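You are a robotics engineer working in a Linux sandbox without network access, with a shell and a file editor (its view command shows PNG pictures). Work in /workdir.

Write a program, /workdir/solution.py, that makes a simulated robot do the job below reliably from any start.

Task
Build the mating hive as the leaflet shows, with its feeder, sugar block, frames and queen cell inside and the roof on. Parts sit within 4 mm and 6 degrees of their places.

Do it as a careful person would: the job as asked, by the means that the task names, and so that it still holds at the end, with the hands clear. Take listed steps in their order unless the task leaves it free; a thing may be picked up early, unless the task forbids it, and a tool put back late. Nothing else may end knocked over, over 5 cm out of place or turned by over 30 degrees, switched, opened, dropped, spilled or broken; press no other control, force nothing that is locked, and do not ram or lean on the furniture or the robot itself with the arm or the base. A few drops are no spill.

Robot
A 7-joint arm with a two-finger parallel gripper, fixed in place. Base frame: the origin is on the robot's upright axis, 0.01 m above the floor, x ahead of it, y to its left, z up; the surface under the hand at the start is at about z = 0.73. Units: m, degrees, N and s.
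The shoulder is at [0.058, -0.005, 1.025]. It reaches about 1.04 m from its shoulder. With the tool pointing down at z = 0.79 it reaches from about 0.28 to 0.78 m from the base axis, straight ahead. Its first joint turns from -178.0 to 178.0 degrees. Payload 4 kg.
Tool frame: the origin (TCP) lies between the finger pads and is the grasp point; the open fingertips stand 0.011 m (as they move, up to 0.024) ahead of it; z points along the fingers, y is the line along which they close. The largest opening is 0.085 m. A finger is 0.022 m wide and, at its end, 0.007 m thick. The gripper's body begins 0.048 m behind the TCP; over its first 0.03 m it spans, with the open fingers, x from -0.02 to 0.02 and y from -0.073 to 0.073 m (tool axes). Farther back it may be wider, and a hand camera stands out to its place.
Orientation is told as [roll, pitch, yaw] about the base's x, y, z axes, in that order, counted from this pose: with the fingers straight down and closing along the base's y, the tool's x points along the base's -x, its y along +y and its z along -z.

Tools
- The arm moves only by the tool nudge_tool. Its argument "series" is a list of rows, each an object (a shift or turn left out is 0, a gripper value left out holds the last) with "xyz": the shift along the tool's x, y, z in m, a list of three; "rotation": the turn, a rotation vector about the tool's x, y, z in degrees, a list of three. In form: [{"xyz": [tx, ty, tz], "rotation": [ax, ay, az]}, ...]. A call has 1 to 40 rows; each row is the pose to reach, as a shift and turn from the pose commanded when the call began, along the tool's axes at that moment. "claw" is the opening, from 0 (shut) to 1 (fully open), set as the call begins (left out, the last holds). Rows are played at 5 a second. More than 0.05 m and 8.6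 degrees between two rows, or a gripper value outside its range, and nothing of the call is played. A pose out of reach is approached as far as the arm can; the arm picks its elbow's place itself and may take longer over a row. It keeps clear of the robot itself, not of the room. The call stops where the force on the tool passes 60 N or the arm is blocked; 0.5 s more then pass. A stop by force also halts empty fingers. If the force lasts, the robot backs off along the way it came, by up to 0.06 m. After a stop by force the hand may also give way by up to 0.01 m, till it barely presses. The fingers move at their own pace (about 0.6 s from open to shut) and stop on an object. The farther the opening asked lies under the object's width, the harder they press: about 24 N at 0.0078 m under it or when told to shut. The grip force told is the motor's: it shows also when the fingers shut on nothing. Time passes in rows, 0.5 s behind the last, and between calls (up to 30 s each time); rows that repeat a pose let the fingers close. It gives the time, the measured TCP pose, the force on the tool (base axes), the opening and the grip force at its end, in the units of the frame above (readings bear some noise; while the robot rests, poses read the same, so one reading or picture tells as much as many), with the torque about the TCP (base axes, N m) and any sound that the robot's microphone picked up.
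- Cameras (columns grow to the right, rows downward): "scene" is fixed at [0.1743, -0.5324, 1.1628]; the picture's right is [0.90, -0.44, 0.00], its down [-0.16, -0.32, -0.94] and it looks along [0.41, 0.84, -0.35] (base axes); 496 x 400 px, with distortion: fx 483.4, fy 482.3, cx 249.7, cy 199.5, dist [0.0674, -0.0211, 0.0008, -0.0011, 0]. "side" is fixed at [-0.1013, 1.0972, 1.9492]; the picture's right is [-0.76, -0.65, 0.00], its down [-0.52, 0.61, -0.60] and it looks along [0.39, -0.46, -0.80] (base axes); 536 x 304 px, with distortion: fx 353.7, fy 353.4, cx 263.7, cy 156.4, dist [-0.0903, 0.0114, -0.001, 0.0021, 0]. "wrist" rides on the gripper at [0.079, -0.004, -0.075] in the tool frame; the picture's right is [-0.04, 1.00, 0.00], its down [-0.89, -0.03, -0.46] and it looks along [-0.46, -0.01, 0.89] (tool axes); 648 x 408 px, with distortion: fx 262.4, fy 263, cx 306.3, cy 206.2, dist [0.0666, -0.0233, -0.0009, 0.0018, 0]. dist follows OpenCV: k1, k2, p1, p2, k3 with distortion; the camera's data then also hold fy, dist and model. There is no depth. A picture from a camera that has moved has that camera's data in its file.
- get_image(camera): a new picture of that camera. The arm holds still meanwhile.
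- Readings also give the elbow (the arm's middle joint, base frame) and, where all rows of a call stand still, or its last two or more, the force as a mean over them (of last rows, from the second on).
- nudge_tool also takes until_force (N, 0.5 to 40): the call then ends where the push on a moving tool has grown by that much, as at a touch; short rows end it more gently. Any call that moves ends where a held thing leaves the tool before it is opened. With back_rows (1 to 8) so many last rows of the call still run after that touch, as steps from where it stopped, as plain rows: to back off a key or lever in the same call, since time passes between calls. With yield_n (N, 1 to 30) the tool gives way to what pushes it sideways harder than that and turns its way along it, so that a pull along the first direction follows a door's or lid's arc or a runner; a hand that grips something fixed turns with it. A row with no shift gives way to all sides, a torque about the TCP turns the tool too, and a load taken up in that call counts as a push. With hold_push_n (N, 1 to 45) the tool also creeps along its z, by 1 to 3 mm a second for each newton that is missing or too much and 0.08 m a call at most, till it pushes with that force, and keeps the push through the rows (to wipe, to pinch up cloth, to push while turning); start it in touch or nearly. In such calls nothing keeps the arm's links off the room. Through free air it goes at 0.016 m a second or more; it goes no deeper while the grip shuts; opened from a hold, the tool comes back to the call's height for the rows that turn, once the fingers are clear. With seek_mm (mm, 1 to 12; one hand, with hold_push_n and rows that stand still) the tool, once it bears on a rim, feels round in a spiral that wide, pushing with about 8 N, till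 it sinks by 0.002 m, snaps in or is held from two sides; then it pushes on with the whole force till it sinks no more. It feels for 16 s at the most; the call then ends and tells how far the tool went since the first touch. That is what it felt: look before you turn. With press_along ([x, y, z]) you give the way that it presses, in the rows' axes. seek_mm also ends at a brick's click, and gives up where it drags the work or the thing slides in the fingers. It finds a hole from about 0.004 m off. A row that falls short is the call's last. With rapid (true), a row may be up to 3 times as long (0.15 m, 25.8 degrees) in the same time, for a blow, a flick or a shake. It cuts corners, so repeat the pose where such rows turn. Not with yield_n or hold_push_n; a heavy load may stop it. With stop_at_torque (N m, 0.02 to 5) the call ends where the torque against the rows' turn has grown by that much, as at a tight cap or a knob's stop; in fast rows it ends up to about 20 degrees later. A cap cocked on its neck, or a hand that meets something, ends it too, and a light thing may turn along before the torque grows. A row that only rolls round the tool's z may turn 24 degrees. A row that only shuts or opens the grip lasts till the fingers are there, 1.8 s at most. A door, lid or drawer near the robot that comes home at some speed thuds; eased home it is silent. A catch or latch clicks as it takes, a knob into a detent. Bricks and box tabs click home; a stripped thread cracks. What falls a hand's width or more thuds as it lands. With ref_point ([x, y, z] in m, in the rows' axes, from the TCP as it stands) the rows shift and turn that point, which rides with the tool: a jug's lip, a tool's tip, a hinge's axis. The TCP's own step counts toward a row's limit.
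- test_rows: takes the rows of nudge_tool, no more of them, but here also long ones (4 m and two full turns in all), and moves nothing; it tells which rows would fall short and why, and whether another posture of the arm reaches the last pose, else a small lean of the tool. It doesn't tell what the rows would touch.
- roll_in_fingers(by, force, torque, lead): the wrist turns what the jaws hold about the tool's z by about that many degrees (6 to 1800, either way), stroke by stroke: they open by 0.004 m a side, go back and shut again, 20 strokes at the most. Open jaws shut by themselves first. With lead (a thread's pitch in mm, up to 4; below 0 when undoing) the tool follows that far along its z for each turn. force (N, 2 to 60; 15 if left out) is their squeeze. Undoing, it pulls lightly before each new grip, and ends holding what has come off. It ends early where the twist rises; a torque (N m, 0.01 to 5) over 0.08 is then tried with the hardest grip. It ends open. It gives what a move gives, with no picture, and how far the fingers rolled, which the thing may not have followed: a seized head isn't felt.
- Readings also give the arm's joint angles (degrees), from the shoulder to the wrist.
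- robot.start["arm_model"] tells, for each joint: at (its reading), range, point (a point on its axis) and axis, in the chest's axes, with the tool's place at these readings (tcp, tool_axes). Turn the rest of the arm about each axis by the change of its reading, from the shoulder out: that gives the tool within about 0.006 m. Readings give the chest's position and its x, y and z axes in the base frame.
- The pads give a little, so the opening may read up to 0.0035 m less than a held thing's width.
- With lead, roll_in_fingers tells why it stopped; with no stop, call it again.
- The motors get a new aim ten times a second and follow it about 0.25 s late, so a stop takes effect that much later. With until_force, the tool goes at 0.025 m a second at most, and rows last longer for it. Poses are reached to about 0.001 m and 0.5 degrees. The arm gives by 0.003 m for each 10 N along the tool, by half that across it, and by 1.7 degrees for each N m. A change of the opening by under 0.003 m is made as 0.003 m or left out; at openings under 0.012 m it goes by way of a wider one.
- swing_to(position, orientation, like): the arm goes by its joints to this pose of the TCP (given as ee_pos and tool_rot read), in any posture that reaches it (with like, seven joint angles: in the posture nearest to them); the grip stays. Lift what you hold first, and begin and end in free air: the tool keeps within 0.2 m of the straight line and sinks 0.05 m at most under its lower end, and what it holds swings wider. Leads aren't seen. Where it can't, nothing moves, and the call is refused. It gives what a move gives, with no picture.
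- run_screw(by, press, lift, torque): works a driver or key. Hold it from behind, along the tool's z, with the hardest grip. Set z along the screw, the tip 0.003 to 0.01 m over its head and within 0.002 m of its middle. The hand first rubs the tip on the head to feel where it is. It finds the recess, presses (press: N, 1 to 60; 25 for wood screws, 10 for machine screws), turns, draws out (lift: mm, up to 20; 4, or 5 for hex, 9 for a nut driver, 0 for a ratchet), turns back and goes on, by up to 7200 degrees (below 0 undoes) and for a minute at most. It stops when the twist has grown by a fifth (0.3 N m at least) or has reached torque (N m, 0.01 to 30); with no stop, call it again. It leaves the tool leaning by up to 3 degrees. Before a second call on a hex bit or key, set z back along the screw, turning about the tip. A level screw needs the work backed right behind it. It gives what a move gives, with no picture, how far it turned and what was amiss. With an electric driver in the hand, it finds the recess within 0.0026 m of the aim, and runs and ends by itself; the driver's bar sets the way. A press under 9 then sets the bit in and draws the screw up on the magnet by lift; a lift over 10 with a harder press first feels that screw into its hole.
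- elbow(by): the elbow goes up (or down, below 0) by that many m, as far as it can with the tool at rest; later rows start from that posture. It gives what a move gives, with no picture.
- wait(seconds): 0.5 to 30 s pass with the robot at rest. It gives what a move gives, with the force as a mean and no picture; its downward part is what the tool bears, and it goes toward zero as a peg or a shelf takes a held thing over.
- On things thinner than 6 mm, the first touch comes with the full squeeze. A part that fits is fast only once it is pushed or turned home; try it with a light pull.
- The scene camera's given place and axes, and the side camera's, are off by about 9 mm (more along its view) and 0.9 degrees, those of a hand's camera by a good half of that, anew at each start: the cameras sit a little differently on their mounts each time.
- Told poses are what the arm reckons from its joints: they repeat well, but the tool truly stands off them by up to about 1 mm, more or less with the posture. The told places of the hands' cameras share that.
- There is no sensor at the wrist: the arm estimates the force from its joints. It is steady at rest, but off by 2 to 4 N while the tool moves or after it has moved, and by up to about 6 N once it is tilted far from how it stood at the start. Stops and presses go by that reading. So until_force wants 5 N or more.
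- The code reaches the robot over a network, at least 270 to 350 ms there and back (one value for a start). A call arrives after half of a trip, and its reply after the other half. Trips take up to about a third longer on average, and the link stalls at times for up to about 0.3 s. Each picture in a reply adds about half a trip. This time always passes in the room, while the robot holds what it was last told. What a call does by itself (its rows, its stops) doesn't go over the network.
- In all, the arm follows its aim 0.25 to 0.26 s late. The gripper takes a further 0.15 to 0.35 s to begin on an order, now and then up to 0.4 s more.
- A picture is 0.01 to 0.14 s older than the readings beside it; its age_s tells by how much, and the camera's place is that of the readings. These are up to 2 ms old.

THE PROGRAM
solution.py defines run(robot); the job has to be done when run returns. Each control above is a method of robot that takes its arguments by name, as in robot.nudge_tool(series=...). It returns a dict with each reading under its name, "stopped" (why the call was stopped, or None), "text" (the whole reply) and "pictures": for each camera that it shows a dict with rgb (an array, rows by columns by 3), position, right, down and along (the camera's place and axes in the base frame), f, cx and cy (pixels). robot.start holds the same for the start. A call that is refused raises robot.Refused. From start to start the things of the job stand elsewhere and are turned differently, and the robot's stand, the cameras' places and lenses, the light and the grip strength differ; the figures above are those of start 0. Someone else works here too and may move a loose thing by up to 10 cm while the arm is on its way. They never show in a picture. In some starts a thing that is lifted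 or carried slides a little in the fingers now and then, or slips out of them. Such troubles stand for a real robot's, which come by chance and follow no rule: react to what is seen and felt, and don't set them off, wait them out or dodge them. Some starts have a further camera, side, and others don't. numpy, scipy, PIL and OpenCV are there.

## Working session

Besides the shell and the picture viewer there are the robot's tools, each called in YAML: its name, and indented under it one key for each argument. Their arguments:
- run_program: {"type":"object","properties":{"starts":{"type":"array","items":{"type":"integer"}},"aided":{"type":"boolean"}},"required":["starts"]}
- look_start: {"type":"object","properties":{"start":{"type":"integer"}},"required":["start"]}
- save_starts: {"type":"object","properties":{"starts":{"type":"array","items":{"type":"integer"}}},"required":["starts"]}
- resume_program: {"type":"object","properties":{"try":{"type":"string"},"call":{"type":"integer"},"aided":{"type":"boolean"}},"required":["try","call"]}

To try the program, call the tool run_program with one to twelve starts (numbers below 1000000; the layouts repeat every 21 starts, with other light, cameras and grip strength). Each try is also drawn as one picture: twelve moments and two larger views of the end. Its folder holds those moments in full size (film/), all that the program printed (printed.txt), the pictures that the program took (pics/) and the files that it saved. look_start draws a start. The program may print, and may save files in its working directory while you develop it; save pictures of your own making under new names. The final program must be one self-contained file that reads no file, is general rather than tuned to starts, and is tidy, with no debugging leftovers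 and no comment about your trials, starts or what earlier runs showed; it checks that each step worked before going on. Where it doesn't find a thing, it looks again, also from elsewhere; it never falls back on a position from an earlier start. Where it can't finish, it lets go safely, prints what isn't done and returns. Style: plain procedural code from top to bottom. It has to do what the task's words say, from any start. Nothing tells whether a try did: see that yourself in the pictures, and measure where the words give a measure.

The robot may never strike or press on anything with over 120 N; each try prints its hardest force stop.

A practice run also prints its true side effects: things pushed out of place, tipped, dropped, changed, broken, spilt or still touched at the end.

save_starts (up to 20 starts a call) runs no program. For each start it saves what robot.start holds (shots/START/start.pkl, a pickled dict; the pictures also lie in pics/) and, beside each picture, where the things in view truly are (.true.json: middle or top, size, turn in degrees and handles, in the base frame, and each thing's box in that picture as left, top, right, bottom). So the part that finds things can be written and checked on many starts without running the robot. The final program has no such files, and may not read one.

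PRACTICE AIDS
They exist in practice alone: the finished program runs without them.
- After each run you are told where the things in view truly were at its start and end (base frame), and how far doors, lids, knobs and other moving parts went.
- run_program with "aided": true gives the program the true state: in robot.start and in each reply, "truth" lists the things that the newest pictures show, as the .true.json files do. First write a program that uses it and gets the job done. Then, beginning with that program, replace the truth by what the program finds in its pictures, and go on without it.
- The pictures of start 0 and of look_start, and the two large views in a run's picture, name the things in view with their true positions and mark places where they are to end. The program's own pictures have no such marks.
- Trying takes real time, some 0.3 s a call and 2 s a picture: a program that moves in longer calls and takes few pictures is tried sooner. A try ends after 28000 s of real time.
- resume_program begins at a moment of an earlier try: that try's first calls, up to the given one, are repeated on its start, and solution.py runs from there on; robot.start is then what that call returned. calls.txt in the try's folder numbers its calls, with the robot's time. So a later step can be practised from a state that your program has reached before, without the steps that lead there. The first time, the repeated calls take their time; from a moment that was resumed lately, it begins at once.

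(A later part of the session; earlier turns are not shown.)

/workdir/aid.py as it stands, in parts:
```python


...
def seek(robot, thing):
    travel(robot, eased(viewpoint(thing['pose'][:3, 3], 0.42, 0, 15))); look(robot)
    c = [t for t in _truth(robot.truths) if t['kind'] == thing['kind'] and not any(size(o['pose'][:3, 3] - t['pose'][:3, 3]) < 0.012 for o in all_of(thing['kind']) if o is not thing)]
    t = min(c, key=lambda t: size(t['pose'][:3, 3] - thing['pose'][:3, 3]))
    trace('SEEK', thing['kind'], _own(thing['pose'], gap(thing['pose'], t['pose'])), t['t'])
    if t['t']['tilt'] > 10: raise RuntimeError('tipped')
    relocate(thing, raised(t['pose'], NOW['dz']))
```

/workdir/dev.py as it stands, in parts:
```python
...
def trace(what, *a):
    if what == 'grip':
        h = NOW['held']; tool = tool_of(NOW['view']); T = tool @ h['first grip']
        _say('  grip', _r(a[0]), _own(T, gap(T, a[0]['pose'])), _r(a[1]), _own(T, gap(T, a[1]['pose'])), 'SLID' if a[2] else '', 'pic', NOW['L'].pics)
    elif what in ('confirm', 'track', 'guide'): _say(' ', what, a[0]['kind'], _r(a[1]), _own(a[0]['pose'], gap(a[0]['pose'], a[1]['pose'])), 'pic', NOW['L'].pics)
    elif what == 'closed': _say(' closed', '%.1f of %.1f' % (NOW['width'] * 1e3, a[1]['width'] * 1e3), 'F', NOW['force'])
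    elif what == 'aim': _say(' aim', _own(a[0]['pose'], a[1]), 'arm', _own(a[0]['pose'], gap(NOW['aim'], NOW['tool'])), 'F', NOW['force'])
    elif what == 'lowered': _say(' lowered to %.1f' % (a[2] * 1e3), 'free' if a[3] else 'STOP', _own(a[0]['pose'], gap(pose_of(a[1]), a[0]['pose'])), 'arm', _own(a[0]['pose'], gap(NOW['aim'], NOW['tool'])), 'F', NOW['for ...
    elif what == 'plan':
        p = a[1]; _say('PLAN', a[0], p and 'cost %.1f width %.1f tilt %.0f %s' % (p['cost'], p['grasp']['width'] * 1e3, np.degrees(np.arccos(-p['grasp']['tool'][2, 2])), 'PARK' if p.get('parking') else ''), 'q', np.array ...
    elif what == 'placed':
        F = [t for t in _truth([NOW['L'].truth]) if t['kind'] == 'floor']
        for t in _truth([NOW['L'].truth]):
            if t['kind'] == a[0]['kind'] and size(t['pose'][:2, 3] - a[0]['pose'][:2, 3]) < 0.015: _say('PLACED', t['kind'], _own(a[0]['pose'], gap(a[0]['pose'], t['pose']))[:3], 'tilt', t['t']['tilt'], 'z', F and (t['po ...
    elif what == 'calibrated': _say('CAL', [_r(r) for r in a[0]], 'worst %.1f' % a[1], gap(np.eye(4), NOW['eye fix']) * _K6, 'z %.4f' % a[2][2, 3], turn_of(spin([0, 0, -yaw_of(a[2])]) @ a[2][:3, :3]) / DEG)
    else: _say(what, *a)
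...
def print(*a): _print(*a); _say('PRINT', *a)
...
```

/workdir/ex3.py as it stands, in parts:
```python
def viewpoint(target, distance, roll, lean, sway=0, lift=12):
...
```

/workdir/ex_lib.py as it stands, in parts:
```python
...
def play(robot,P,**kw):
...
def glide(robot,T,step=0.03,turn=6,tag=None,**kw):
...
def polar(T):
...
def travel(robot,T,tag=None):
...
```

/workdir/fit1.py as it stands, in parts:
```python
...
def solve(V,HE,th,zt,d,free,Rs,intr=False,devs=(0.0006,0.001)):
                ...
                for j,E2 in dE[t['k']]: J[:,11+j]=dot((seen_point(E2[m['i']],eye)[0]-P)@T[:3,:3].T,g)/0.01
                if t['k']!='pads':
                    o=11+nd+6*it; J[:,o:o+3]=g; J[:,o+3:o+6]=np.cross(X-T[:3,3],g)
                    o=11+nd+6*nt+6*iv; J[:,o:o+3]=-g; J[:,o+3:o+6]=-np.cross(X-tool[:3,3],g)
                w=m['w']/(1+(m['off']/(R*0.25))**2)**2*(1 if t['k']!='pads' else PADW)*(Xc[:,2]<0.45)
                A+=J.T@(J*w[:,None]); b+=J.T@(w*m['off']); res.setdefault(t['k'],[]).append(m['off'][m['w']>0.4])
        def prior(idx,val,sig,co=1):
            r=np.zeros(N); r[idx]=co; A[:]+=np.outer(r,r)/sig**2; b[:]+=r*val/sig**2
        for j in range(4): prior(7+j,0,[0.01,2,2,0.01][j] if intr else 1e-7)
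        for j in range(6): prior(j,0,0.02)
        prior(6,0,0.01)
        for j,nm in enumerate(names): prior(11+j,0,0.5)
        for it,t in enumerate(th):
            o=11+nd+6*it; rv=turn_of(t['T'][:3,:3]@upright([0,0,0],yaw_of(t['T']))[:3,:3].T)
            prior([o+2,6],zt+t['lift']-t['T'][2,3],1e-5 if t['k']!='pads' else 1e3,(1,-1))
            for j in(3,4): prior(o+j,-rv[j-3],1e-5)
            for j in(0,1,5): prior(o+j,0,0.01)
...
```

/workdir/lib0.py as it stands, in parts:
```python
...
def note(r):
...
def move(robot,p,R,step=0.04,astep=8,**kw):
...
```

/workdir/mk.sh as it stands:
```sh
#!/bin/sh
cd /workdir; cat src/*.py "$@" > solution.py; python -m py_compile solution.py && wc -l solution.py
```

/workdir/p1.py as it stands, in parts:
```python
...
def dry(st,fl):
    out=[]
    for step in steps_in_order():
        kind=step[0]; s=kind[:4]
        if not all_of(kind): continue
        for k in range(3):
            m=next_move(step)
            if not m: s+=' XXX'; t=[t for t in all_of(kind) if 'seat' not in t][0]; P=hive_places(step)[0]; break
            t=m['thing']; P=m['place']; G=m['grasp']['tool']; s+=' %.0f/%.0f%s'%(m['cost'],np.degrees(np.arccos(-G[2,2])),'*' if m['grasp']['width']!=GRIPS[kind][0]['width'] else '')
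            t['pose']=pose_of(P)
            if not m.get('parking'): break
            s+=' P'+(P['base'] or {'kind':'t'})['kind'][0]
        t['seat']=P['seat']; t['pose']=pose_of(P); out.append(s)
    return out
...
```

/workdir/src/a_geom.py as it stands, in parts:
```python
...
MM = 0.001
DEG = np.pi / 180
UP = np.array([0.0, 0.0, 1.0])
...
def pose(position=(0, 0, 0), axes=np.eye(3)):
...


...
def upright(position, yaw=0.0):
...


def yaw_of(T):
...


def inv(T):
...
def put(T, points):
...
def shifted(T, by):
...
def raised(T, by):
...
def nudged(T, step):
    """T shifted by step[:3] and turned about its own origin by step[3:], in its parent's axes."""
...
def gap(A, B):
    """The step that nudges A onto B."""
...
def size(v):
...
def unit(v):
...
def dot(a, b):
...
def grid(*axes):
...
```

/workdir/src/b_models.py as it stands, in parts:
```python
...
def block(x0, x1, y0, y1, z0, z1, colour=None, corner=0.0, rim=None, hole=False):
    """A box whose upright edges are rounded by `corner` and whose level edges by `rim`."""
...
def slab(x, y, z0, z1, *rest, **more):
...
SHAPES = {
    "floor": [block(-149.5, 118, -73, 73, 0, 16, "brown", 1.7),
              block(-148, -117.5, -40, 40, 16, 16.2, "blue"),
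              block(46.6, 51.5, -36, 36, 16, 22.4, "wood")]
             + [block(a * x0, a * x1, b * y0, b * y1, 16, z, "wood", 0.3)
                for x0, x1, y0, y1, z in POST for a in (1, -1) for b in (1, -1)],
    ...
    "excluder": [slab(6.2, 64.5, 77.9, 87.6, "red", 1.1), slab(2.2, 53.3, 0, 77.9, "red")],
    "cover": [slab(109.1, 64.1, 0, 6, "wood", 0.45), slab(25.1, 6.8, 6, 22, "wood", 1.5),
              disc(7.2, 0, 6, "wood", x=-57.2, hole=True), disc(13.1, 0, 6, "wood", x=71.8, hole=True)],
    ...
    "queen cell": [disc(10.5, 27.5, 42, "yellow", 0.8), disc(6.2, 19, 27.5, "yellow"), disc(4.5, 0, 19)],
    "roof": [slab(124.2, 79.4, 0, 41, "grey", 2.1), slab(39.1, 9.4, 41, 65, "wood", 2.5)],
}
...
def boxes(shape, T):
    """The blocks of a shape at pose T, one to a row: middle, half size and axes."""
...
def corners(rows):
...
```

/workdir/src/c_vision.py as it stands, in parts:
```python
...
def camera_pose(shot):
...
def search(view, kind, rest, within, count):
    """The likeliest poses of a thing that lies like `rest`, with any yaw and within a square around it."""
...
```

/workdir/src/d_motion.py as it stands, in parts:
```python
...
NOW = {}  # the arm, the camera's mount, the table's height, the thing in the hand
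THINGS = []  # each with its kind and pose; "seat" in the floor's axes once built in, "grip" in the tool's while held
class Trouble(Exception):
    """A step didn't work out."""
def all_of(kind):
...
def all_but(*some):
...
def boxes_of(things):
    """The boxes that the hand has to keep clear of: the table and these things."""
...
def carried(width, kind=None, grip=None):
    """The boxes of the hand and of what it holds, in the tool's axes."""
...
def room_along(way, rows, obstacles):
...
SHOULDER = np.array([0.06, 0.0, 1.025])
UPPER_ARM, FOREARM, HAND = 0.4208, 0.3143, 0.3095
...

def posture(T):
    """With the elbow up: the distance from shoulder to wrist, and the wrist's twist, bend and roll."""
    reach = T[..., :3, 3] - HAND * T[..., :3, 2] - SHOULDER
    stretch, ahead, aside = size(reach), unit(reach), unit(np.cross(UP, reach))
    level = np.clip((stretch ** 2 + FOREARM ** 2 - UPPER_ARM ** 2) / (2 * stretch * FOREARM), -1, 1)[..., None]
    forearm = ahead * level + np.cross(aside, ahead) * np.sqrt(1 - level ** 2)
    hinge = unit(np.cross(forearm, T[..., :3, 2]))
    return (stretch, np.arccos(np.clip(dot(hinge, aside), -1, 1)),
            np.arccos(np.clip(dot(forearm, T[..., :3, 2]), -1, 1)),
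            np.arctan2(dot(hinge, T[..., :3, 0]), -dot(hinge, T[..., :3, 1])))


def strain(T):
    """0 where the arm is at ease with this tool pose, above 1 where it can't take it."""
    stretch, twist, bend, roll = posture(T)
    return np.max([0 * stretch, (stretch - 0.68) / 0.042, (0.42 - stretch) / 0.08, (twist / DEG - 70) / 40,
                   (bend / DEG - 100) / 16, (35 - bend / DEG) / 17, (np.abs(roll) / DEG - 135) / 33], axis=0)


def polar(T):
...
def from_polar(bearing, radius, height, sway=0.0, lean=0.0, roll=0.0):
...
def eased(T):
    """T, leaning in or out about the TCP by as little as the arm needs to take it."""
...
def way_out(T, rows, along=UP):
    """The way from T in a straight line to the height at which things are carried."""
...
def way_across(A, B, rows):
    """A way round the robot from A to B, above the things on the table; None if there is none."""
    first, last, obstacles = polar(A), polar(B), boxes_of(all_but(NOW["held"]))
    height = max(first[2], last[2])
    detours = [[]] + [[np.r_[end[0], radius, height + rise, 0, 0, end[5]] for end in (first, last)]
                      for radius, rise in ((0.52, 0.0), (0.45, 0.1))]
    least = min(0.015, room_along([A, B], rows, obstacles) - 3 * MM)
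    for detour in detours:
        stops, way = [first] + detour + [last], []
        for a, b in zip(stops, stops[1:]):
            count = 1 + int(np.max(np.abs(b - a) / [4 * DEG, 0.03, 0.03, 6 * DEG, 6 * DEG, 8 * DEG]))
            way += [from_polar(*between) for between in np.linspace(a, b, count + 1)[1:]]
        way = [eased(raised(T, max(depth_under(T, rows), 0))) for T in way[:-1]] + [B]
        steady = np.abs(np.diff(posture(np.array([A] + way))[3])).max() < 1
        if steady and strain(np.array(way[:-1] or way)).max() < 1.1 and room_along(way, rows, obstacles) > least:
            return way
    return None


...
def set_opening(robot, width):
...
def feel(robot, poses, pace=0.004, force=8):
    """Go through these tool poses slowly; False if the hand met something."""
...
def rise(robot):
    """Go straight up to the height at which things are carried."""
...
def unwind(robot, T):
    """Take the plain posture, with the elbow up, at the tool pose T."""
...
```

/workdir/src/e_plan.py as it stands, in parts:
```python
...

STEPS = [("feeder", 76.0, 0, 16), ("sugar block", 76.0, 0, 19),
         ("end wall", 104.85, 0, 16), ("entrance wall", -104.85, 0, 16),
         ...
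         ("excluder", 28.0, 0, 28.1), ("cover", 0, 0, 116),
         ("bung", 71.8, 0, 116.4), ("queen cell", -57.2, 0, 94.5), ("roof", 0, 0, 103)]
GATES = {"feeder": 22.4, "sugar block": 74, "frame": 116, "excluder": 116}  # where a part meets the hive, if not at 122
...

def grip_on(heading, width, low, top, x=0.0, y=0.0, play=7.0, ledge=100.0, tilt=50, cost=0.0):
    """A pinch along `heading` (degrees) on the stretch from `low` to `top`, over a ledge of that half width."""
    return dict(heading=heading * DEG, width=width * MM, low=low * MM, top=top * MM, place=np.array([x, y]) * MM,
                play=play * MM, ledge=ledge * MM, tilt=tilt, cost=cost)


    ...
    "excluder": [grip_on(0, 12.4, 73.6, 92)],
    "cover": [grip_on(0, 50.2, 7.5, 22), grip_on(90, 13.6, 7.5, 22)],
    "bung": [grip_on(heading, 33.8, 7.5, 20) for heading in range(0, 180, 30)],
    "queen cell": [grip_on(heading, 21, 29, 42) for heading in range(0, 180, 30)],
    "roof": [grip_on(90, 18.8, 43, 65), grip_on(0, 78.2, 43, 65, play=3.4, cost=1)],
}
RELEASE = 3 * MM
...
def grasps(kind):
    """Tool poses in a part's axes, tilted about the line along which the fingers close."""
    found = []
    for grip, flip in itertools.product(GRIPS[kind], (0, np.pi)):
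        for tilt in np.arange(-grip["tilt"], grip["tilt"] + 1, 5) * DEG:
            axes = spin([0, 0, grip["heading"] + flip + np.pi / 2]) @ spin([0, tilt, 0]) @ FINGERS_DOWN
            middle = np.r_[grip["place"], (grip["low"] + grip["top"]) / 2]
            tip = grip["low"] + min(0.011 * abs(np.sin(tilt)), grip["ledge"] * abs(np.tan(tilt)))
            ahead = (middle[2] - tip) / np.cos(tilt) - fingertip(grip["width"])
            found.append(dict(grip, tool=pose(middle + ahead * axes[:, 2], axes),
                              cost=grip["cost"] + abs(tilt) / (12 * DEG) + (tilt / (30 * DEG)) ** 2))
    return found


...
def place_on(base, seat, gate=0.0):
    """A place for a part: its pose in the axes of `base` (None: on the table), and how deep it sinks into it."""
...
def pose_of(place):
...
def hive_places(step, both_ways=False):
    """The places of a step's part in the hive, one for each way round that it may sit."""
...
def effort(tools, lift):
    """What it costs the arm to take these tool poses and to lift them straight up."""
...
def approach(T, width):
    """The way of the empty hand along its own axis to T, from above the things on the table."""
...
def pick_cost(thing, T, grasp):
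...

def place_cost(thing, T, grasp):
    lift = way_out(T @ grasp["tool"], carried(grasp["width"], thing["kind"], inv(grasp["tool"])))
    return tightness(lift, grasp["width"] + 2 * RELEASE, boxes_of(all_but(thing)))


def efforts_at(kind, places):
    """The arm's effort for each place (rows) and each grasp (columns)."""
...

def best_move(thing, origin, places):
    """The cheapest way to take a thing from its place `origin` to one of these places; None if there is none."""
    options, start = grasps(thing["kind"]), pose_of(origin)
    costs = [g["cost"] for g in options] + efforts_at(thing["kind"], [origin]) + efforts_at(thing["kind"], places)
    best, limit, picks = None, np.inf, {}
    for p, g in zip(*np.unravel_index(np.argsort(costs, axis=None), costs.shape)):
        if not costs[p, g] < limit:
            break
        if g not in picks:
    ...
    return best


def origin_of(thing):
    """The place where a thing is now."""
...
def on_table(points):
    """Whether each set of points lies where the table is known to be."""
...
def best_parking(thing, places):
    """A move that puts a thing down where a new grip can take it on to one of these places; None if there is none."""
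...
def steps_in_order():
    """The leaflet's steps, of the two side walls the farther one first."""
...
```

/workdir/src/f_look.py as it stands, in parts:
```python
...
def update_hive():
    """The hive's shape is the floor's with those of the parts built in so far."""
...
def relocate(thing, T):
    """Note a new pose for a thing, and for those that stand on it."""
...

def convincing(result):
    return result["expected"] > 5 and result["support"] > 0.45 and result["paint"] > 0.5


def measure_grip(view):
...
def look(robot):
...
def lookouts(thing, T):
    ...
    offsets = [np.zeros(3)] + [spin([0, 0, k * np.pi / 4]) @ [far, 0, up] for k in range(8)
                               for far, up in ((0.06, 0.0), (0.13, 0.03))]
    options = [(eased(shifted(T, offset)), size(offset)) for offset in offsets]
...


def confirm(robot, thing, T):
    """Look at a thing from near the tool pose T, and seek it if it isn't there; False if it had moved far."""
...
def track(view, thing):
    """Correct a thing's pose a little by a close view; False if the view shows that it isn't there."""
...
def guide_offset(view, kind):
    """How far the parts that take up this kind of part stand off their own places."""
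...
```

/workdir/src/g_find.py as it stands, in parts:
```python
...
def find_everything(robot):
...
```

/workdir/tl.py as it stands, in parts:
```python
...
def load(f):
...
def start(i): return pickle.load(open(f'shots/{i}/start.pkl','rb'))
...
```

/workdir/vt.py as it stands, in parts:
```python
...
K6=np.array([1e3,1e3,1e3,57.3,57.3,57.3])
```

View /workdir/runs/010_start0/film.png

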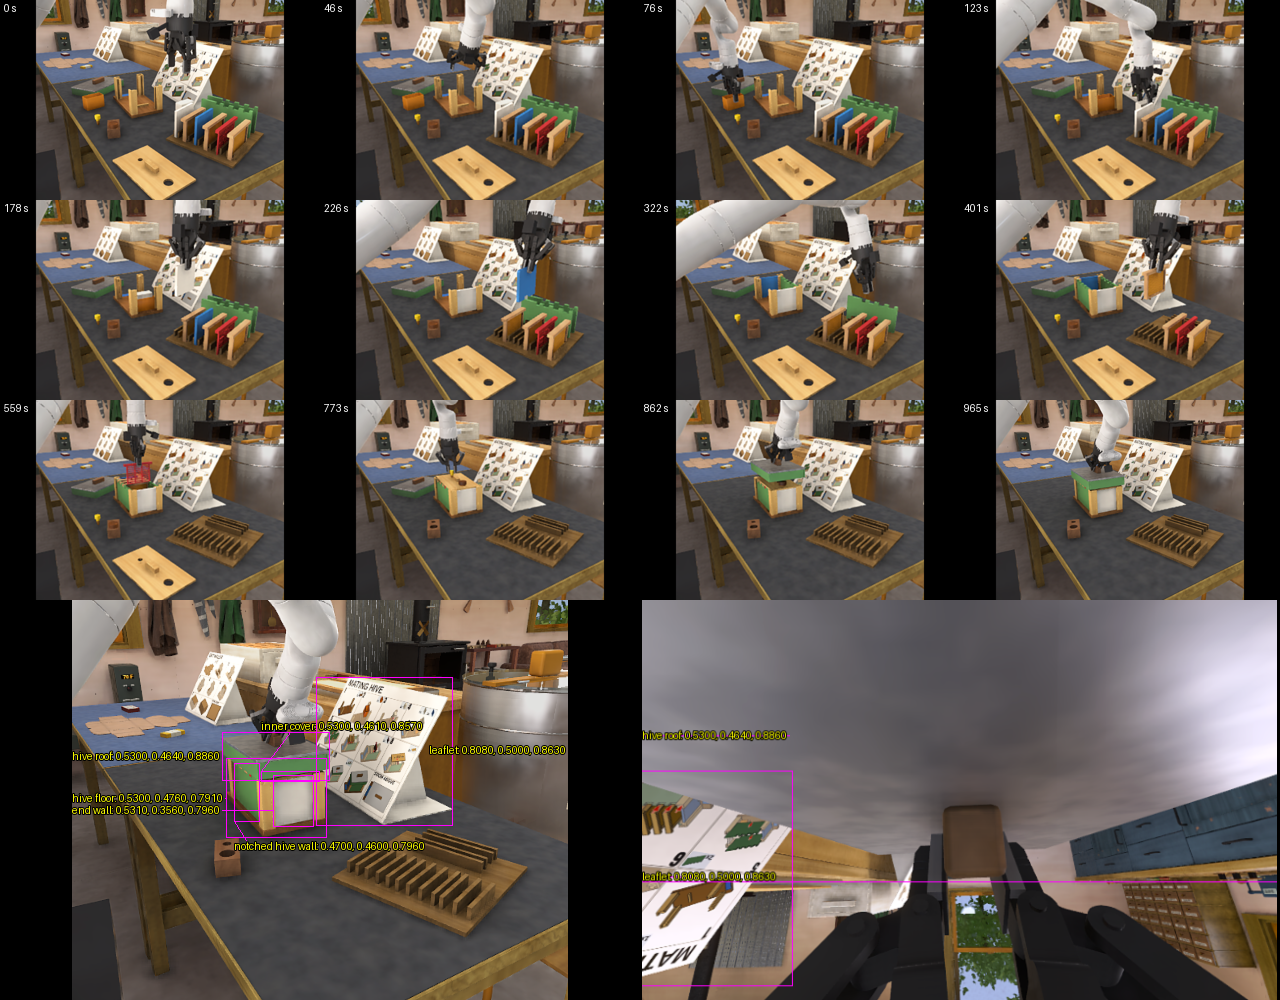

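```bash
cd /workdir && cat > ex4.py <<'E'

def run(robot):
    NOW.clear(); THINGS.clear(); NOW["held"] = None
    note(robot.start); NOW.update(aim=NOW["tool"], table=0.73)
    np.set_printoptions(precision=1, suppress=True, linewidth=190, floatmode='fixed')
    out=open('o.txt','w')
    print([j['range'] for j in robot.start['arm_model']['joints']] if 'joints' in robot.start['arm_model'] else robot.start['arm_model'].keys(), file=out)
    scene = robot.start["pictures"]["scene"]
    middle = scene["position"] + np.array(scene["along"]) * (0.8 - scene["position"][2]) / scene["along"][2]
    b=polar(pose(middle))[0]
    move(robot, [raised(NOW["aim"], 0.08)])
    K=np.array([1e3]*3+[57.3]*3)
    for sway in (0,6,14,25):
        unwind(robot, from_polar(b, 0.5, 1.0))
        for lean in (0,20,30,40,50,60,30,0):
            T=from_polar(b,0.58,0.95,sway*DEG,-lean*DEG,0)
            ok=glide(robot,[T],pace=0.03,turn=5); e1=gap(T,NOW['tool'])*K
            T=raised(T,-0.04); ok2=feel(robot,[T],0.003,6); e2=gap(T,NOW['tool'])*K
            p=posture(T)
            print(sway,lean,ok,ok2,'st %.2f tw %.0f bend %.0f'%(p[0],p[1]/DEG,p[2]/DEG),np.array(NOW['joints']).round().astype(int),'%.1f %.1f | %.1f %.1f'%(size(e1[:3]),size(e1[3:]),size(e2[:3]),size(e2[3:])),NOW['force'],(NOW['stopped'] or '')[:60],file=out)
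E
./mk.sh ex4.py
```

```text
1285 solution.py
```

run_program:
  starts: [5]
  aided: true

```text
start 5: the program ran to its end; ended at 190 s after 69 calls; force stops 0; side effects: none; picture: runs/011_start5/film.png
truly, at the start (base frame, m): hive floor middle [0.763, -0.026, 0.794], turned 90.0 degrees; notched hive wall middle [0.758, 0.356, 0.791], turned 110.0 degrees; notched hive wall middle [0.801, 0.372, 0.791], turned 110.0 degrees; entrance wall middle [0.621, 0.411, 0.791], turned 110.0 degrees; end wall middle [0.648, 0.336, 0.791], turned 110.0 degrees; comb frame middle [0.634, 0.374, 0.785], turned 110.0 degrees; comb frame middle [0.662, 0.299, 0.785], turned 110.0 degrees; comb frame middle [0.69, 0.224, 0.785], turned 110.0 degrees; queen excluder middle [0.676, 0.261, 0.785], turned 110.0 degrees; hive feeder middle [0.621, -0.137, 0.762], turned -173.0 degrees; sugar block middle [0.918, 0.173, 0.769], turned -121.0 degrees; inner cover middle [0.684, -0.333, 0.744], turned -95.0 degrees; queen cell middle [0.644, 0.134, 0.754], turned -137.0 degrees; feed hole bung middle [0.611, 0.07, 0.771], turned -71.0 degrees; hive roof middle [0.902, -0.371, 0.765], turned -98.0 degrees; plug block middle [0.593, 0.068, 0.75], turned 8.0 degrees
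truly, at the end (base frame, m): hive floor middle [0.763, -0.026, 0.794], turned 90.0 degrees; notched hive wall middle [0.758, 0.356, 0.791], turned 110.0 degrees; notched hive wall middle [0.801, 0.372, 0.791], turned 110.0 degrees; entrance wall middle [0.621, 0.411, 0.791], turned 110.0 degrees; end wall middle [0.648, 0.336, 0.791], turned 110.0 degrees; comb frame middle [0.634, 0.374, 0.785], turned 110.0 degrees; comb frame middle [0.662, 0.299, 0.785], turned 110.0 degrees; comb frame middle [0.69, 0.224, 0.785], turned 110.0 degrees; queen excluder middle [0.676, 0.261, 0.785], turned 110.0 degrees; hive feeder middle [0.621, -0.137, 0.762], turned -173.0 degrees; sugar block middle [0.918, 0.173, 0.769], turned -121.0 degrees; inner cover middle [0.684, -0.333, 0.744], turned -95.0 degrees; queen cell middle [0.644, 0.134, 0.754], turned -137.0 degrees; feed hole bung middle [0.611, 0.07, 0.771], turned -71.0 degrees; hive roof middle [0.902, -0.371, 0.765], turned -98.0 degrees; plug block middle [0.593, 0.068, 0.75], turned 8.0 degrees
```

```bash
cd /workdir && cut -c1-170 runs/011_start5/o.txt
```

```text
dict_keys(['at', 'range', 'point', 'axis', 'slides', 'tcp', 'tool_axes'])
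0 0 True True st 0.61 tw 0 bend 69 [-10  43   4  68  -3  69   2] 0.4 0.2 | 0.2 0.2 [-3.0 -0.6 -0.5] 
0 20 True True st 0.51 tw 0 bend 34 [-10  31   3  94  -3  35   2] 0.4 0.1 | 0.4 0.2 [-1.2 -1.1  0.5] 
0 30 True True st 0.45 tw 0 bend 16 [-10  28   2 106  -3  16   3] 0.4 0.1 | 0.3 0.1 [ 0.1  1.4 -0.8] 
0 40 True True st 0.40 tw 180 bend 3 [-12  27   0 116  -4  -3   4] 0.5 0.2 | 0.3 0.2 [-2.4 -0.6 -0.2] 
0 50 True True st 0.35 tw 180 bend 24 [-14  29  -2 125  -2 -24   3] 0.8 0.1 | 0.5 0.1 [-2.4  0.6 -0.4] 
0 60 True True st 0.31 tw 180 bend 47 [-14  35  -3 132  -1 -47   2] 0.9 0.2 | 0.5 0.2 [-1.5 -1.0  0.0] 
0 30 True True st 0.45 tw 0 bend 16 [-11  28   1 106  -3  16   3] 0.4 0.3 | 0.4 0.3 [-1.7  1.6  0.1] 
0 0 True True st 0.61 tw 0 bend 69 [-10  43   3  68  -2  69   2] 0.6 0.1 | 0.2 0.2 [-1.3 -0.3  1.0] 
6 0 True True st 0.61 tw 6 bend 69 [-14  43   1  68  -7  69   6] 0.5 0.2 | 0.3 0.2 [-1.0  1.1 -0.4] 
6 20 True True st 0.51 tw 13 bend 35 [-17  32  -2  94 -11  35  12] 0.5 0.1 | 0.5 0.2 [-2.3  1.5 -0.2] 
6 30 True True st 0.45 tw 26 bend 18 [-21  29  -7 105 -14  17  16] 0.6 0.2 | 0.8 0.3 [-1.6  0.0 -2.1] 
6 40 True True st 0.40 tw 110 bend 9 [-32  30 -21 115 -16  -3  22] 0.4 0.5 | 0.1 0.2 [-0.8  0.2  0.9] 
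6 50 True True st 0.35 tw 159 bend 26 [-40  34 -31 124 -11 -24  22] 0.8 0.1 | 0.6 0.2 [-3.6  0.0  0.5] 
6 60 True True st 0.32 tw 167 bend 47 [-41  41 -34 131  -5 -46  20] 0.6 0.2 | 0.8 0.1 [-2.7 -1.7 -0.1] 
6 30 True True st 0.45 tw 26 bend 18 [-19  29  -5 105 -19  17  21] 0.7 0.3 | 0.5 0.2 [ 0.6 -0.6  0.4] 
6 0 True True st 0.61 tw 6 bend 69 [-12  43   7  69 -12  69   9] 0.7 0.3 | 0.5 0.3 [-1.4 -1.1 -0.3] 
14 0 True True st 0.61 tw 15 bend 71 [-20  44  -2  68 -14  71  12] 0.4 0.2 | 0.2 0.3 [-1.4  0.8  2.1] 
14 20 True True st 0.51 tw 27 bend 39 [-25  33  -7  94 -21  37  23] 1.1 0.2 | 0.4 0.2 [-0.7 -0.3  1.4] 
14 30 True True st 0.46 tw 48 bend 25 [-33  31 -16 104 -29  20  34] 0.4 0.3 | 0.8 0.3 [-1.9 -0.1 -1.3] 
14 40 True True st 0.41 tw 97 bend 20 [-49  36 -39 114 -33  -2  45] 0.9 0.2 | 0.4 0.1 [-2.0  0.7 -1.1] 
14 50 True True st 0.36 tw 137 bend 31 [-60  46 -56 122 -23 -23  45] 0.7 0.2 | 0.4 0.3 [-0.9  0.3  0.0] 
14 60 True True st 0.32 tw 152 bend 50 [-63  56 -60 129 -11 -43  44] 0.5 0.1 | 0.3 0.1 [-2.9 -0.3  0.4] 
14 30 True True st 0.46 tw 48 bend 25 [-32  31 -15 104 -31  20  36] 0.3 0.3 | 0.5 0.2 [-2.5  1.3 -2.1] 
14 0 True True st 0.61 tw 15 bend 71 [-18  44   1  68 -15  70  13] 0.2 0.3 | 0.4 0.4 [-2.4  0.9  1.3] 
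25 0 True True st 0.62 tw 25 bend 74 [-26  47  -5  66 -22  74  19] 0.3 0.4 | 0.6 0.4 [-2.4 -0.1  0.6] 
25 20 True True st 0.52 tw 42 bend 46 [-34  37 -12  92 -33  43  36] 0.5 0.3 | 0.6 0.2 [-0.7  1.0  0.6] 
25 30 True True st 0.47 tw 62 bend 36 [-43  36 -22 102 -44  28  52] 0.8 0.2 | 0.2 0.2 [-3.1  1.0  0.1] 
25 40 True True st 0.42 tw 91 bend 34 [-60  42 -46 111 -57   7  74] 0.5 0.2 | 0.1 0.3 [-0.3  0.3 -1.4] 
25 50 True True st 0.37 tw 118 bend 41 [-73  62 -72 120 -41 -20  74] 1.4 0.2 | 0.5 0.2 [-1.0 -1.1  1.1] 
25 60 True True st 0.34 tw 134 bend 56 [-75  78 -79 126 -25 -36  74] 0.3 0.2 | 0.5 0.2 [-0.6 -0.6 -1.7] 
25 30 True True st 0.47 tw 62 bend 36 [-43  35 -22 102 -44  28  52] 0.5 0.3 | 0.1 0.3 [-1.6 -0.7 -0.5] 
25 0 True True st 0.62 tw 25 bend 74 [-27  47  -4  66 -22  74  20] 0.5 0.3 | 0.4 0.3 [-1.0  1.5  1.3] 
```

```bash
cd /workdir && python - <<'E'
import re
def sub(f,a,b,n=1):
    s=open(f).read(); assert s.count(a)>=1,(f,a); open(f,'w').write(s.replace(a,b) if n==0 else s.replace(a,b,n))
def fn(f,name,new):
    s=open(f).read(); m=re.search(r'^(@\S+\n)?def %s\(.*?(?=\n\n\n|\n*\Z)'%name,s,re.S|re.M); assert m,name
    open(f,'w').write(s[:m.start()]+new.strip('\n')+s[m.end():])
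open('ed.py','w').write('''import re,glob
def _f(f): return glob.glob('/workdir/src/%s_*.py'%f)[0] if len(f)==1 else f
def sub(f,a,b,n=1):
    f=_f(f); s=open(f).read(); assert s.count(a)>=1,(f,a); open(f,'w').write(s.replace(a,b) if n==0 else s.replace(a,b,n))
def fn(f,name,new):
    f=_f(f); s=open(f).read(); m=re.search(r'^(@\\S+\\n)?def %s\\(.*?(?=\\n\\n\\n|\\n*\\Z)'%name,s,re.S|re.M); assert m,name
    open(f,'w').write((s[:m.start()]+new.strip('\\n')+s[m.end():]).replace('\\n'*6,'\\n'*3))
''')
E
python - <<'E'
import sys; sys.path.insert(0,'/workdir')
from ed import *
fn('d','posture','''
def posture(T):
    """With the elbow up: the distance from shoulder to wrist, the wrist's bend and roll, and the elbow's sway."""
    fingers = T[..., :3, 2]
    reach = T[..., :3, 3] - HAND * fingers - SHOULDER
    stretch, ahead, aside = size(reach), unit(reach), unit(np.cross(UP, reach))
    level = np.clip((stretch ** 2 + FOREARM ** 2 - UPPER_ARM ** 2) / (2 * stretch * FOREARM), -1, 1)[..., None]
    forearm = ahead * level + np.cross(aside, ahead) * np.sqrt(1 - level ** 2)
    under = np.cross(aside, forearm)
    straight = np.maximum(0.3 - dot(fingers, under), 0)
    hinge = np.cross(forearm, fingers + straight[..., None] * under)
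    return (stretch, np.arccos(np.clip(dot(forearm, fingers), -1, 1)),
            np.arctan2(dot(hinge, T[..., :3, 0]), -dot(hinge, T[..., :3, 1])),
            straight * (0.5 + 2 * np.abs(dot(fingers, aside))))
''')
fn('d','strain','''
def strain(T):
    """0 where the arm is at ease with this tool pose, above 1 where it can't take it."""
    stretch, bend, roll, sway = posture(T)
    return np.max([sway, (stretch - 0.68) / 0.042, (0.42 - stretch) / 0.1, (bend / DEG - 100) / 16,
                   (np.abs(roll) / DEG - 135) / 33], axis=0)
''')
sub('d','posture(np.array([A] + way))[3]','posture(np.array([A] + way))[2]')
sub('b','slab(25.1, 6.8, 6, 22, "wood", 1.5)','slab(25.1, 7.8, 6, 22, "wood", 2.5)')
sub('b','slab(39.1, 9.4, 41, 65, "wood", 2.5)','slab(39.3, 10, 41, 65, "wood", 3)')
sub('e','("feeder", 76.0, 0, 16), ("sugar block", 76.0, 0, 19)','("feeder", 75.5, 0, 16), ("sugar block", 75.5, 0, 20)')
sub('e','("roof", 0, 0, 103)','("roof", 0, 0, 108.4)')
sub('e','ledge=100.0, tilt=50','ledge=100.0, tilt=60')
sub('e','grip_on(90, 13.6, 7.5, 22)','grip_on(90, 16, 7.5, 22)')
sub('e','grip_on(90, 18.8, 43, 65), grip_on(0, 78.2, 43, 65, play=3.4, cost=1)],','''grip_on(90, 20.2, 43, 65), grip_on(0, 79, 43, 65, play=3, cost=1)],
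    "floor": [grip_on(heading, 27, 96, 120, x, y) for heading, x, y in grid([0, 90], [-102.4, 102.4], [-57.5, 57.5])],''')
sub('e','''            found.append(dict(grip, tool=pose(middle + ahead * axes[:, 2], axes),
                              cost=grip["cost"] + abs(tilt) / (12 * DEG) + (tilt / (30 * DEG)) ** 2))
''','''            tool = pose(middle + ahead * axes[:, 2], axes)
            cost = grip["cost"] + abs(tilt) / (12 * DEG) + (tilt / (30 * DEG)) ** 2 + 4 * max(-axes[2, 0], 0)
            if room_along([tool], carried(grip["width"])[8:], boxes(SHAPES[kind], np.eye(4))) > 5 * MM:
                found.append(dict(grip, tool=tool, cost=cost))
''')
fn('e','next_move','''
def direct_move(step):
    """The cheapest move of a part of this step straight to its place; None if there is none."""
    moves = [best_move(t, origin_of(t), hive_places(step)) for t in all_of(step[0]) if "seat" not in t]
    return min(filter(None, moves), key=lambda move: move["cost"], default=None)


def best_slide(floor, way):
    """The cheapest grip by which the hive can be slid along this way; None if there is none."""
    moves = []
    for part in [floor] + [t for t in THINGS if "seat" in t and (t["kind"] == "cover" or "wall" in t["kind"])]:
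        places = [place_on(None, T @ part.get("seat", np.eye(4))) for T in way]
        move = best_move(part, places[0], places[-1:], sliding=True)
        if move and strain(np.array([pose_of(p) for p in places]) @ move["grasp"]["tool"]).max() < 0.95:
            moves.append(dict(move, way=way))
    return min(moves, key=lambda move: move["cost"], default=None)


def best_shift(steps):
    """The shortest slide of the hive that brings these steps within reach; None if there is none."""
    floor = all_of("floor")[0]
    start, rows = floor["pose"], boxes([block(-149.5, 125, -80, 80, 1, 150)], np.eye(4))
    obstacles = boxes_of([t for t in all_but(floor) if "seat" not in t])[1:]
    shifts = grid(*[np.arange(-8, 9) * 0.015] * 2, [0], [0], [0], np.arange(-10, 11) * 9 * DEG)
    try:
        for shift in shifts[np.argsort(size(shifts * [1, 1, 0, 0, 0, 0.1]))][1:]:
            way = [nudged(start, shift * share) for share in np.linspace(0, 1, 9)]
            relocate(floor, way[-1])
            least = min(0.012, room_along(way[:1], rows, obstacles) - MM)
            if (on_table(put(way[-1], 0.7 * corners(rows))) and room_along(way[::-2], rows, obstacles) > least
                    and all(efforts_at(step[0], hive_places(step)).min() < 1.5 for step in steps)
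                    and direct_move(steps[0])):
                relocate(floor, start)
                if move := best_slide(floor, way):
                    return move
    finally:
        relocate(floor, start)
    return None


def next_move(steps):
    """The next move that brings the part of the first of these steps to its place; None if there is none."""
    if move := direct_move(steps[0]):
        return move
    moves = [best_parking(t, hive_places(steps[0])) for t in all_of(steps[0][0]) if "seat" not in t]
    return min(filter(None, moves), key=lambda move: move["cost"], default=None) or best_shift(steps)
''')
fn('e','best_move','''
def best_move(thing, origin, places, sliding=False):
    """The cheapest way to take a thing from its place `origin` to one of these places; None if there is none."""
    options, start = grasps(thing["kind"]), pose_of(origin)
    costs = [g["cost"] for g in options] + efforts_at(thing["kind"], [origin]) + efforts_at(thing["kind"], places)
    staying = boxes_of([t for t in all_but(thing) if not (sliding and ("seat" in t or t["kind"] == "floor"))])
    best, limit, picks = None, np.inf, {}
    for p, g in zip(*np.unravel_index(np.argsort(costs, axis=None), costs.shape)):
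        if not costs[p, g] < limit:
            break
        if g not in picks:
            picks[g] = pick_cost(thing, start, options[g])
        cost = costs[p, g] + picks[g]
        if cost < limit and (cost := cost + place_cost(thing, pose_of(places[p]), options[g], staying)) < limit:
            best, limit = dict(thing=thing, grasp=options[g], origin=origin, place=places[p], cost=cost), cost
    return best
''')
sub('e','def place_cost(thing, T, grasp):','def place_cost(thing, T, grasp, obstacles):')
sub('e','RELEASE, boxes_of(all_but(thing)))','RELEASE, obstacles)')
fn('f','convincing','''
def convincing(result):
    return result["expected"] > 5 and result["support"] > 0.45 and result["support"] + 0.3 * result["paint"] > 0.65
''')
sub('f','((0.06, 0.0), (0.13, 0.03))','((0.06, 0.0), (0.13, 0.03), (0.22, 0.05))')
E
cat > src/h_job.py <<'E'


# ---------------------------------------------------------------- taking and placing a part

SQUEEZE = 8 * MM
PROBES = [(0, 0), (0, 0), (1, 0), (-1, 0), (0, 1), (0, -1), (1.5, 1.5), (-1.5, -1.5), (1.5, -1.5), (-1.5, 1.5)]

# A part comes down a little aside and atilt, and is laid against what guides it, one side after the other.
# Each row (mm): shift along it, shift outward, height over its gate, dip of one end, dip of the outer side.
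WALL_ENTRY = [(-2, -2, 4, 0, 0), (-2, -2, -3, 0, 0), (-2, 1, -3, 0, 0), (-2, 1, -6, 3, 0),
              (1.3, 1, -6, 3, 0), (1.3, 1, -11, 1.5, 0), (0, 0, -18, 0, 0)]
LID_ENTRY = [(-2, -2, 9, 3, 3), (-2, -2, 2.5, 3, 3), (1.6, -2, 2.5, 3, 3), (1.6, -2, -0.3, 0, 2.7),
             (0, 1.6, -0.3, 0, 2.7), (0, 1.6, -3.5, 0, 0), (0, 0, -4.5, 0, 0)]
ENTRIES = {"end wall": WALL_ENTRY, "entrance wall": WALL_ENTRY, "side wall": WALL_ENTRY, "cover": LID_ENTRY,
           "roof": np.array(LID_ENTRY) * [-2, -2, 1.3, 1.3, 1.3],
           "feeder": [(0, 1, 4, 0, 0), (0, 1, -3.5, 0, 0), (0, 0, -4, 0, 0)]}


def entry(kind, place):
    """The poses, in its place's axes, by which a part enters that place."""
    seat, straight = place["seat"], [(0, 0, 4, 0, 0), (0, 0, max(-12, 1 - place["gate"] / MM), 0, 0)]
    rows = ENTRIES.get(kind, straight) if place["base"] and place["base"]["kind"] == "floor" else straight
    out = unit(seat[:3, 3] * [1, 1, 0] + [0, 1e-6, 0])
    along = np.cross(out, UP)
    length, width = (corners(boxes(SHAPES[kind], pose(axes=seat[:3, :3]))) @ np.c_[along, out]).max(0)
    return [inv(seat) @ nudged(seat, np.r_[a * along + b * out + (place["gate"] + height) * UP,
                                           np.cross(UP, along * end / length + out * side / width)])
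            for a, b, height, end, side in np.array(rows) * MM]


def holding():
    """Whether the part is still between the fingers."""
    held = NOW["held"]
    return held is not None and held["width"] - NOW["width"] < min(0.003, held["width"] / 2)


def let_go(robot):
    NOW["held"] = None
    set_opening(robot, NOW["width"] + 2 * RELEASE)


def take(robot, thing, grasp):
    """Close the fingers on a thing."""
    opening, seen = grasp["width"] + 2 * grasp["play"], all_of("floor")[0] if "seat" in thing else thing
    rise(robot)
    set_opening(robot, opening)
    if not confirm(robot, seen, approach(thing["pose"] @ grasp["tool"], opening)[0]):
        raise Trouble(f"the {thing['kind']} had moved")
    way = approach(thing["pose"] @ grasp["tool"], opening)
    top = corners(boxes(SHAPES[thing["kind"]], thing["pose"]))[:, 2].max()
    near = [T for T in way if T[2, 3] > top + 0.035] or way[:1]
    travel(robot, way[0])
    if not feel(robot, near) or not track(look(robot), seen):
        raise Trouble(f"the way to the {thing['kind']} isn't as it was")
    tool = thing["pose"] @ grasp["tool"]
    if not feel(robot, [shifted(tool, -tool[:3, 2] * size(gap(tool, near[-1])[:3])), tool], 0.003):
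        raise Trouble(f"the fingers met something at the {thing['kind']}")
    set_opening(robot, grasp["width"] - SQUEEZE)
    trace("closed", thing, grasp)
    if not -min(0.004, grasp["width"] / 2) < NOW["width"] - grasp["width"] < 0.003:
        set_opening(robot, opening)
        raise Trouble(f"the fingers missed the {thing['kind']}")


def pick(robot, thing, grasp):
    """Take a part, see how it sits between the fingers and lift it."""
    take(robot, thing, grasp)
    centred = inv(grasp["tool"])
    thing["grip"] = nudged(centred, gap(centred, inv(NOW["tool"]) @ thing["pose"]) * [1, 0, 1, 0, 1, 0])
    thing["first grip"], thing["width"], NOW["held"] = thing["grip"], NOW["width"], thing
    look(robot)
    rise(robot)


def slide_hive(robot, plan):
    """Draw the hive over the table by one of its posts or parts."""
    floor = all_of("floor")[0]
    take(robot, plan["thing"], plan["grasp"])
    grip = inv(NOW["aim"]) @ floor["pose"]
    feel(robot, [T @ inv(plan["way"][0]) @ NOW["aim"] for T in plan["way"][1:]], 0.003, 20)
    T = NOW["tool"] @ grip
    relocate(floor, upright(np.r_[T[:2, 3], floor["pose"][2, 3]], yaw_of(T)))
    let_go(robot)
    rise(robot)


def inspect(robot, place):
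    """Look at the held part and at what it is to go into."""
    if not holding():
        raise Trouble(f"the {NOW['held']['kind']} slipped out")
    view = look(robot)
    if place["base"] and not track(view, place["base"]):
        raise Trouble(f"the {place['base']['kind']} has moved")
    return view


def standing_out(thing, T):
    """How far a thing's highest corner stands above where it would be at the pose T."""
    points = corners(boxes(SHAPES[thing["kind"]], np.eye(4)))
    return (put(thing["pose"], points) - put(T, points))[:, 2].max()


def line_up(robot, place, height):
    """Bring the held part to this height over its place; gives the pose to aim at."""
    held = NOW["held"]
    for _ in range(3):
        view = inspect(robot, place)
        target = pose_of(place)
        if place["base"] and place["base"]["kind"] == "floor":
            target = shifted(target, guide_offset(view, held["kind"]))
        tool = raised(target, height) @ inv(held["grip"])
        miss = gap(NOW["aim"], tool)
        trace("aim", held, miss)
        if size(miss[:3]) < 0.0025 and size(miss[3:]) < DEG:
            break
        move(robot, [tool], pace=0.004, turn=1.5)
    return shifted(target, -0.6 * gap(NOW["aim"], NOW["tool"])[:3] * [1, 1, 0])


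def lower_in(robot, place):
    """Lower the held part into its place from above, trying a little aside where it catches."""
    held, top = NOW["held"], place["gate"] + 0.012
    if not feel(robot, way_out(raised(pose_of(place), top) @ inv(held["grip"]), load())[::-1]):
        raise Trouble(f"the way of the {held['kind']} is blocked")
    height = top
    for probe in PROBES:
        target = line_up(robot, place, height) @ pose(np.r_[probe, 0] * 0.9 * MM)
        stages = [[target @ T for T in entry(held["kind"], place)], [raised(target, -0.002)]]
        for way in stages if height == top else [[raised(target, height - 0.003), raised(target, -0.002)]]:
            slow = way is stages[0] or height < 0.03
            free = feel(robot, [T @ inv(held["grip"]) for T in way], 0.0015 if slow else 0.003, 8 if way is stages[0] else 6)
            inspect(robot, place)
            left = standing_out(held, pose_of(place))
            trace("lowered", held, place, left, free)
            if left > way[-1][2, 3] - target[2, 3] + 0.005:
                break
        if held["kind"] == "bung" and place["base"] and left < 0.008:
            play(robot, [NOW["aim"]] * 3, hold_push_n=12, seek_mm=3, press_along=(-NOW["aim"][2, :3]).tolist())
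            NOW["aim"] = NOW["tool"]
            left = standing_out(held, pose_of(place)) - MM
            trace("lowered", held, place, left, free)
        if left < 0.0035:
            return
        height = top if left > place["gate"] - 0.012 else left + 0.008
        move(robot, [raised(NOW["aim"], height - (NOW["aim"] @ held["grip"] - target)[2, 3])], pace=0.003)
    raise Trouble(f"the {held['kind']} doesn't go in")


def put_down(robot, places):
    """Bring the held part to the best of these places and let go of it there; gives that place."""
    held = NOW["held"]
    for _ in range(3):
        grasp, obstacles = dict(tool=inv(held["grip"]), width=held["width"]), boxes_of(all_but(held))
        costs = [effort(pose_of(p) @ grasp["tool"], p["gate"] + 0.006) for p in places]
        costs = [cost + place_cost(held, pose_of(p), grasp, obstacles) if cost < np.inf else cost
                 for cost, p in zip(costs, places)]
        if min(costs) == np.inf:
            raise Trouble(f"the {held['kind']} can't be placed with this grip")
        place = places[np.argmin(costs)]
        if not place["base"] or confirm(robot, place["base"], way_out(pose_of(place) @ grasp["tool"], load())[-1]):
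            break
    travel(robot, way_out(pose_of(place) @ inv(held["grip"]), load())[-1])
    lower_in(robot, place)
    let_go(robot)
    held["pose"] = pose_of(place)
    return place


def press_home(robot, thing):
    """Press on a part's top with the shut fingers; gives how far it then stands above its place."""
    top = put(thing["pose"], UP * corners(boxes(SHAPES[thing["kind"]], np.eye(4)))[:, 2].max())
    move(robot, [raised(NOW["aim"], 0.03)], pace=0.008)
    set_opening(robot, 0)
    tips = put(NOW["aim"], corners(carried(0)[:2]))
    touch = shifted(NOW["aim"], top - tips[tips[:, 2] < tips[:, 2].min() + MM].mean(0))
    feel(robot, [raised(touch, 0.01), raised(touch, -0.02)], 0.001, 40)
    trace("pressed", gap(touch, NOW["tool"])[:3] * 1e3, NOW["force"], NOW["stopped"])
    return gap(touch, NOW["tool"])[2]


def do_step(robot, steps):
    """Build the part of the first of these steps in."""
    step = steps[0]
    for _ in range(8):
        try:
            if not NOW["held"]:
                plan = next_move(steps)
                trace("plan", step, plan)
                if plan is None:
                    return False
                thing = plan["thing"]
                if "way" in plan:
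                    slide_hive(robot, plan)
                    continue
                pick(robot, thing, plan["grasp"])
            place = put_down(robot, [plan["place"]] if plan.get("parking") else hive_places(step))
            if not plan.get("parking") and step[0] == "bung":
                press_home(robot, thing)
            rise(robot)
            if not plan.get("parking"):
                thing["seat"] = place["seat"]
                update_hive()
                confirm(robot, all_of("floor")[0], raised(NOW["aim"], 0.03))
                trace("placed", thing)
                return True
        except Trouble as trouble:
            print(step[0] + ":", trouble)
            if holding():
                rise(robot)
                if "has moved" not in str(trouble):
                    put_down(robot, [plan["origin"]])
            elif NOW["held"]:
                trace("LOST", thing["kind"], (NOW["tool"][:3, 3] - pose_of(plan["origin"])[:3, 3]) * 1e3, (thing["pose"][2, 3] - NOW["table"]) * 1e3)
                NOW["held"] = None
                set_opening(robot, thing["width"] + 0.012)
                rise(robot)
                seek(robot, thing)
    return False


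def run(robot):
    NOW.clear()
    THINGS.clear()
    NOW["held"] = None
    note(robot.start)
    NOW.update({"aim": NOW["tool"], "eye fix": np.eye(4), "mount": inv(NOW["tool"]) @ camera_pose(robot.start["pictures"]["wrist"])})
    find_everything(robot)
    steps = steps_in_order()
    for k in range(len(steps)):
        try:
            if not do_step(robot, steps[k:]):
                print("not done:", steps[k])
        except RuntimeError as e:
            print("not done:", steps[k], e)
E
python - <<'E'
import sys; sys.path.insert(0,'/workdir')
from ed import *
sub('dev.py',"' lowered to %.1f'","' lowered, left %.1f'")
sub('dev.py',"'PARK' if p.get('parking') else ''","'PARK' if p.get('parking') else 'SLIDE' if 'way' in p else ''")
sub('aid.py',"if t['t']['tilt'] > 10: raise RuntimeError('tipped')","if t['t']['tilt'] > 10:\n        for r in (-60, 60): travel(robot, eased(viewpoint(np.array(t['t']['centre']), 0.32, r, 10))); look(robot)\n        THINGS[:] = all_but(thing); raise RuntimeError('tipped')")
s=open('p1.py').read()
s=s.replace("for step in steps_in_order():","SS=steps_in_order()\n    for n,step in enumerate(SS):").replace("next_move(step)","next_move(SS[n:])").replace("range(3):","range(4):")
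s=s.replace("            t['pose']=pose_of(P)\n            if not","            if 'way' in m: s+=' PSLIDE by %s %s'%(t['kind'],(gap(m['way'][0],m['way'][-1])*K6)[[0,1,5]].round()); relocate(fl,m['way'][-1]); continue\n            t['pose']=pose_of(P)\n            if not")
open('p1.py','w').write(s)
E
(python p1.py 0 1 2 3 4 5 6 7 8 9 10 > /tmp/a.txt 2>&1 &  python p1.py 11 12 13 14 15 16 17 18 19 20 > /tmp/b.txt 2>&1; wait); cat /tmp/a.txt /tmp/b.txt
```

```text
0 L cove 2/0* 3s
1 L  3s
2 L  3s
3 L cove 0/0* 3s
4 L side 6/0* 3s
5 - suga 20/45 Pt 2/10 | side 8/20* | side 9/30* | cove 11/5 Pt 1/10 | roof 8/45* 5s
6 L cove 0/0* | roof 5/30* 2s
7 L side 0/0* PSLIDE by entrance wall [-75.  45. -45.] 11/15* | side 9/25* | roof 2/10* 14s
8 - feed 9/10 | side 7/15* | side 8/25* 4s
9 L feed 16/15* | side 7/10 | cove 0/0* 3s
10 L side 19/5 Pf 6/10* | cove 0/0* | quee 11/10 | roof 6/40* 3s
11 L entr 1/5* PSLIDE by floor [-15.   0.  36.] 11/40 | side 10/5* | side 0/0 PSLIDE by side wall [-75. -60. -18.] 10/15* | roof 7/40* 8s
12 - side 6/10* | cove 0/0* 3s
13 L feed 13/30* | side 8/15 | side 7/35 3s
14 - roof 5/30* 2s
15 - side 7/20* | side 8/25* | roof 14/20 Pt 2/10* 2s
16 L cove 1/5* | roof 5/30* 2s
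17 - cove 0/0* | roof 2/15* 2s
18 - side 7/15* | side 8/25* 2s
19 - side 7/20* | side 9/30* 2s
20 - side 7/0 | side 16/15* Pf 0/0 | cove 0/0* | roof 6/35* 2s
```

```bash
cd /workdir && ./mk.sh dev.py aid.py && python -m pyflakes solution.py 2>/dev/null | head; df -h /workdir | tail -1
```

```text
1477 solution.py
/dev/vda        252G  1.7G   80G   2% /
```

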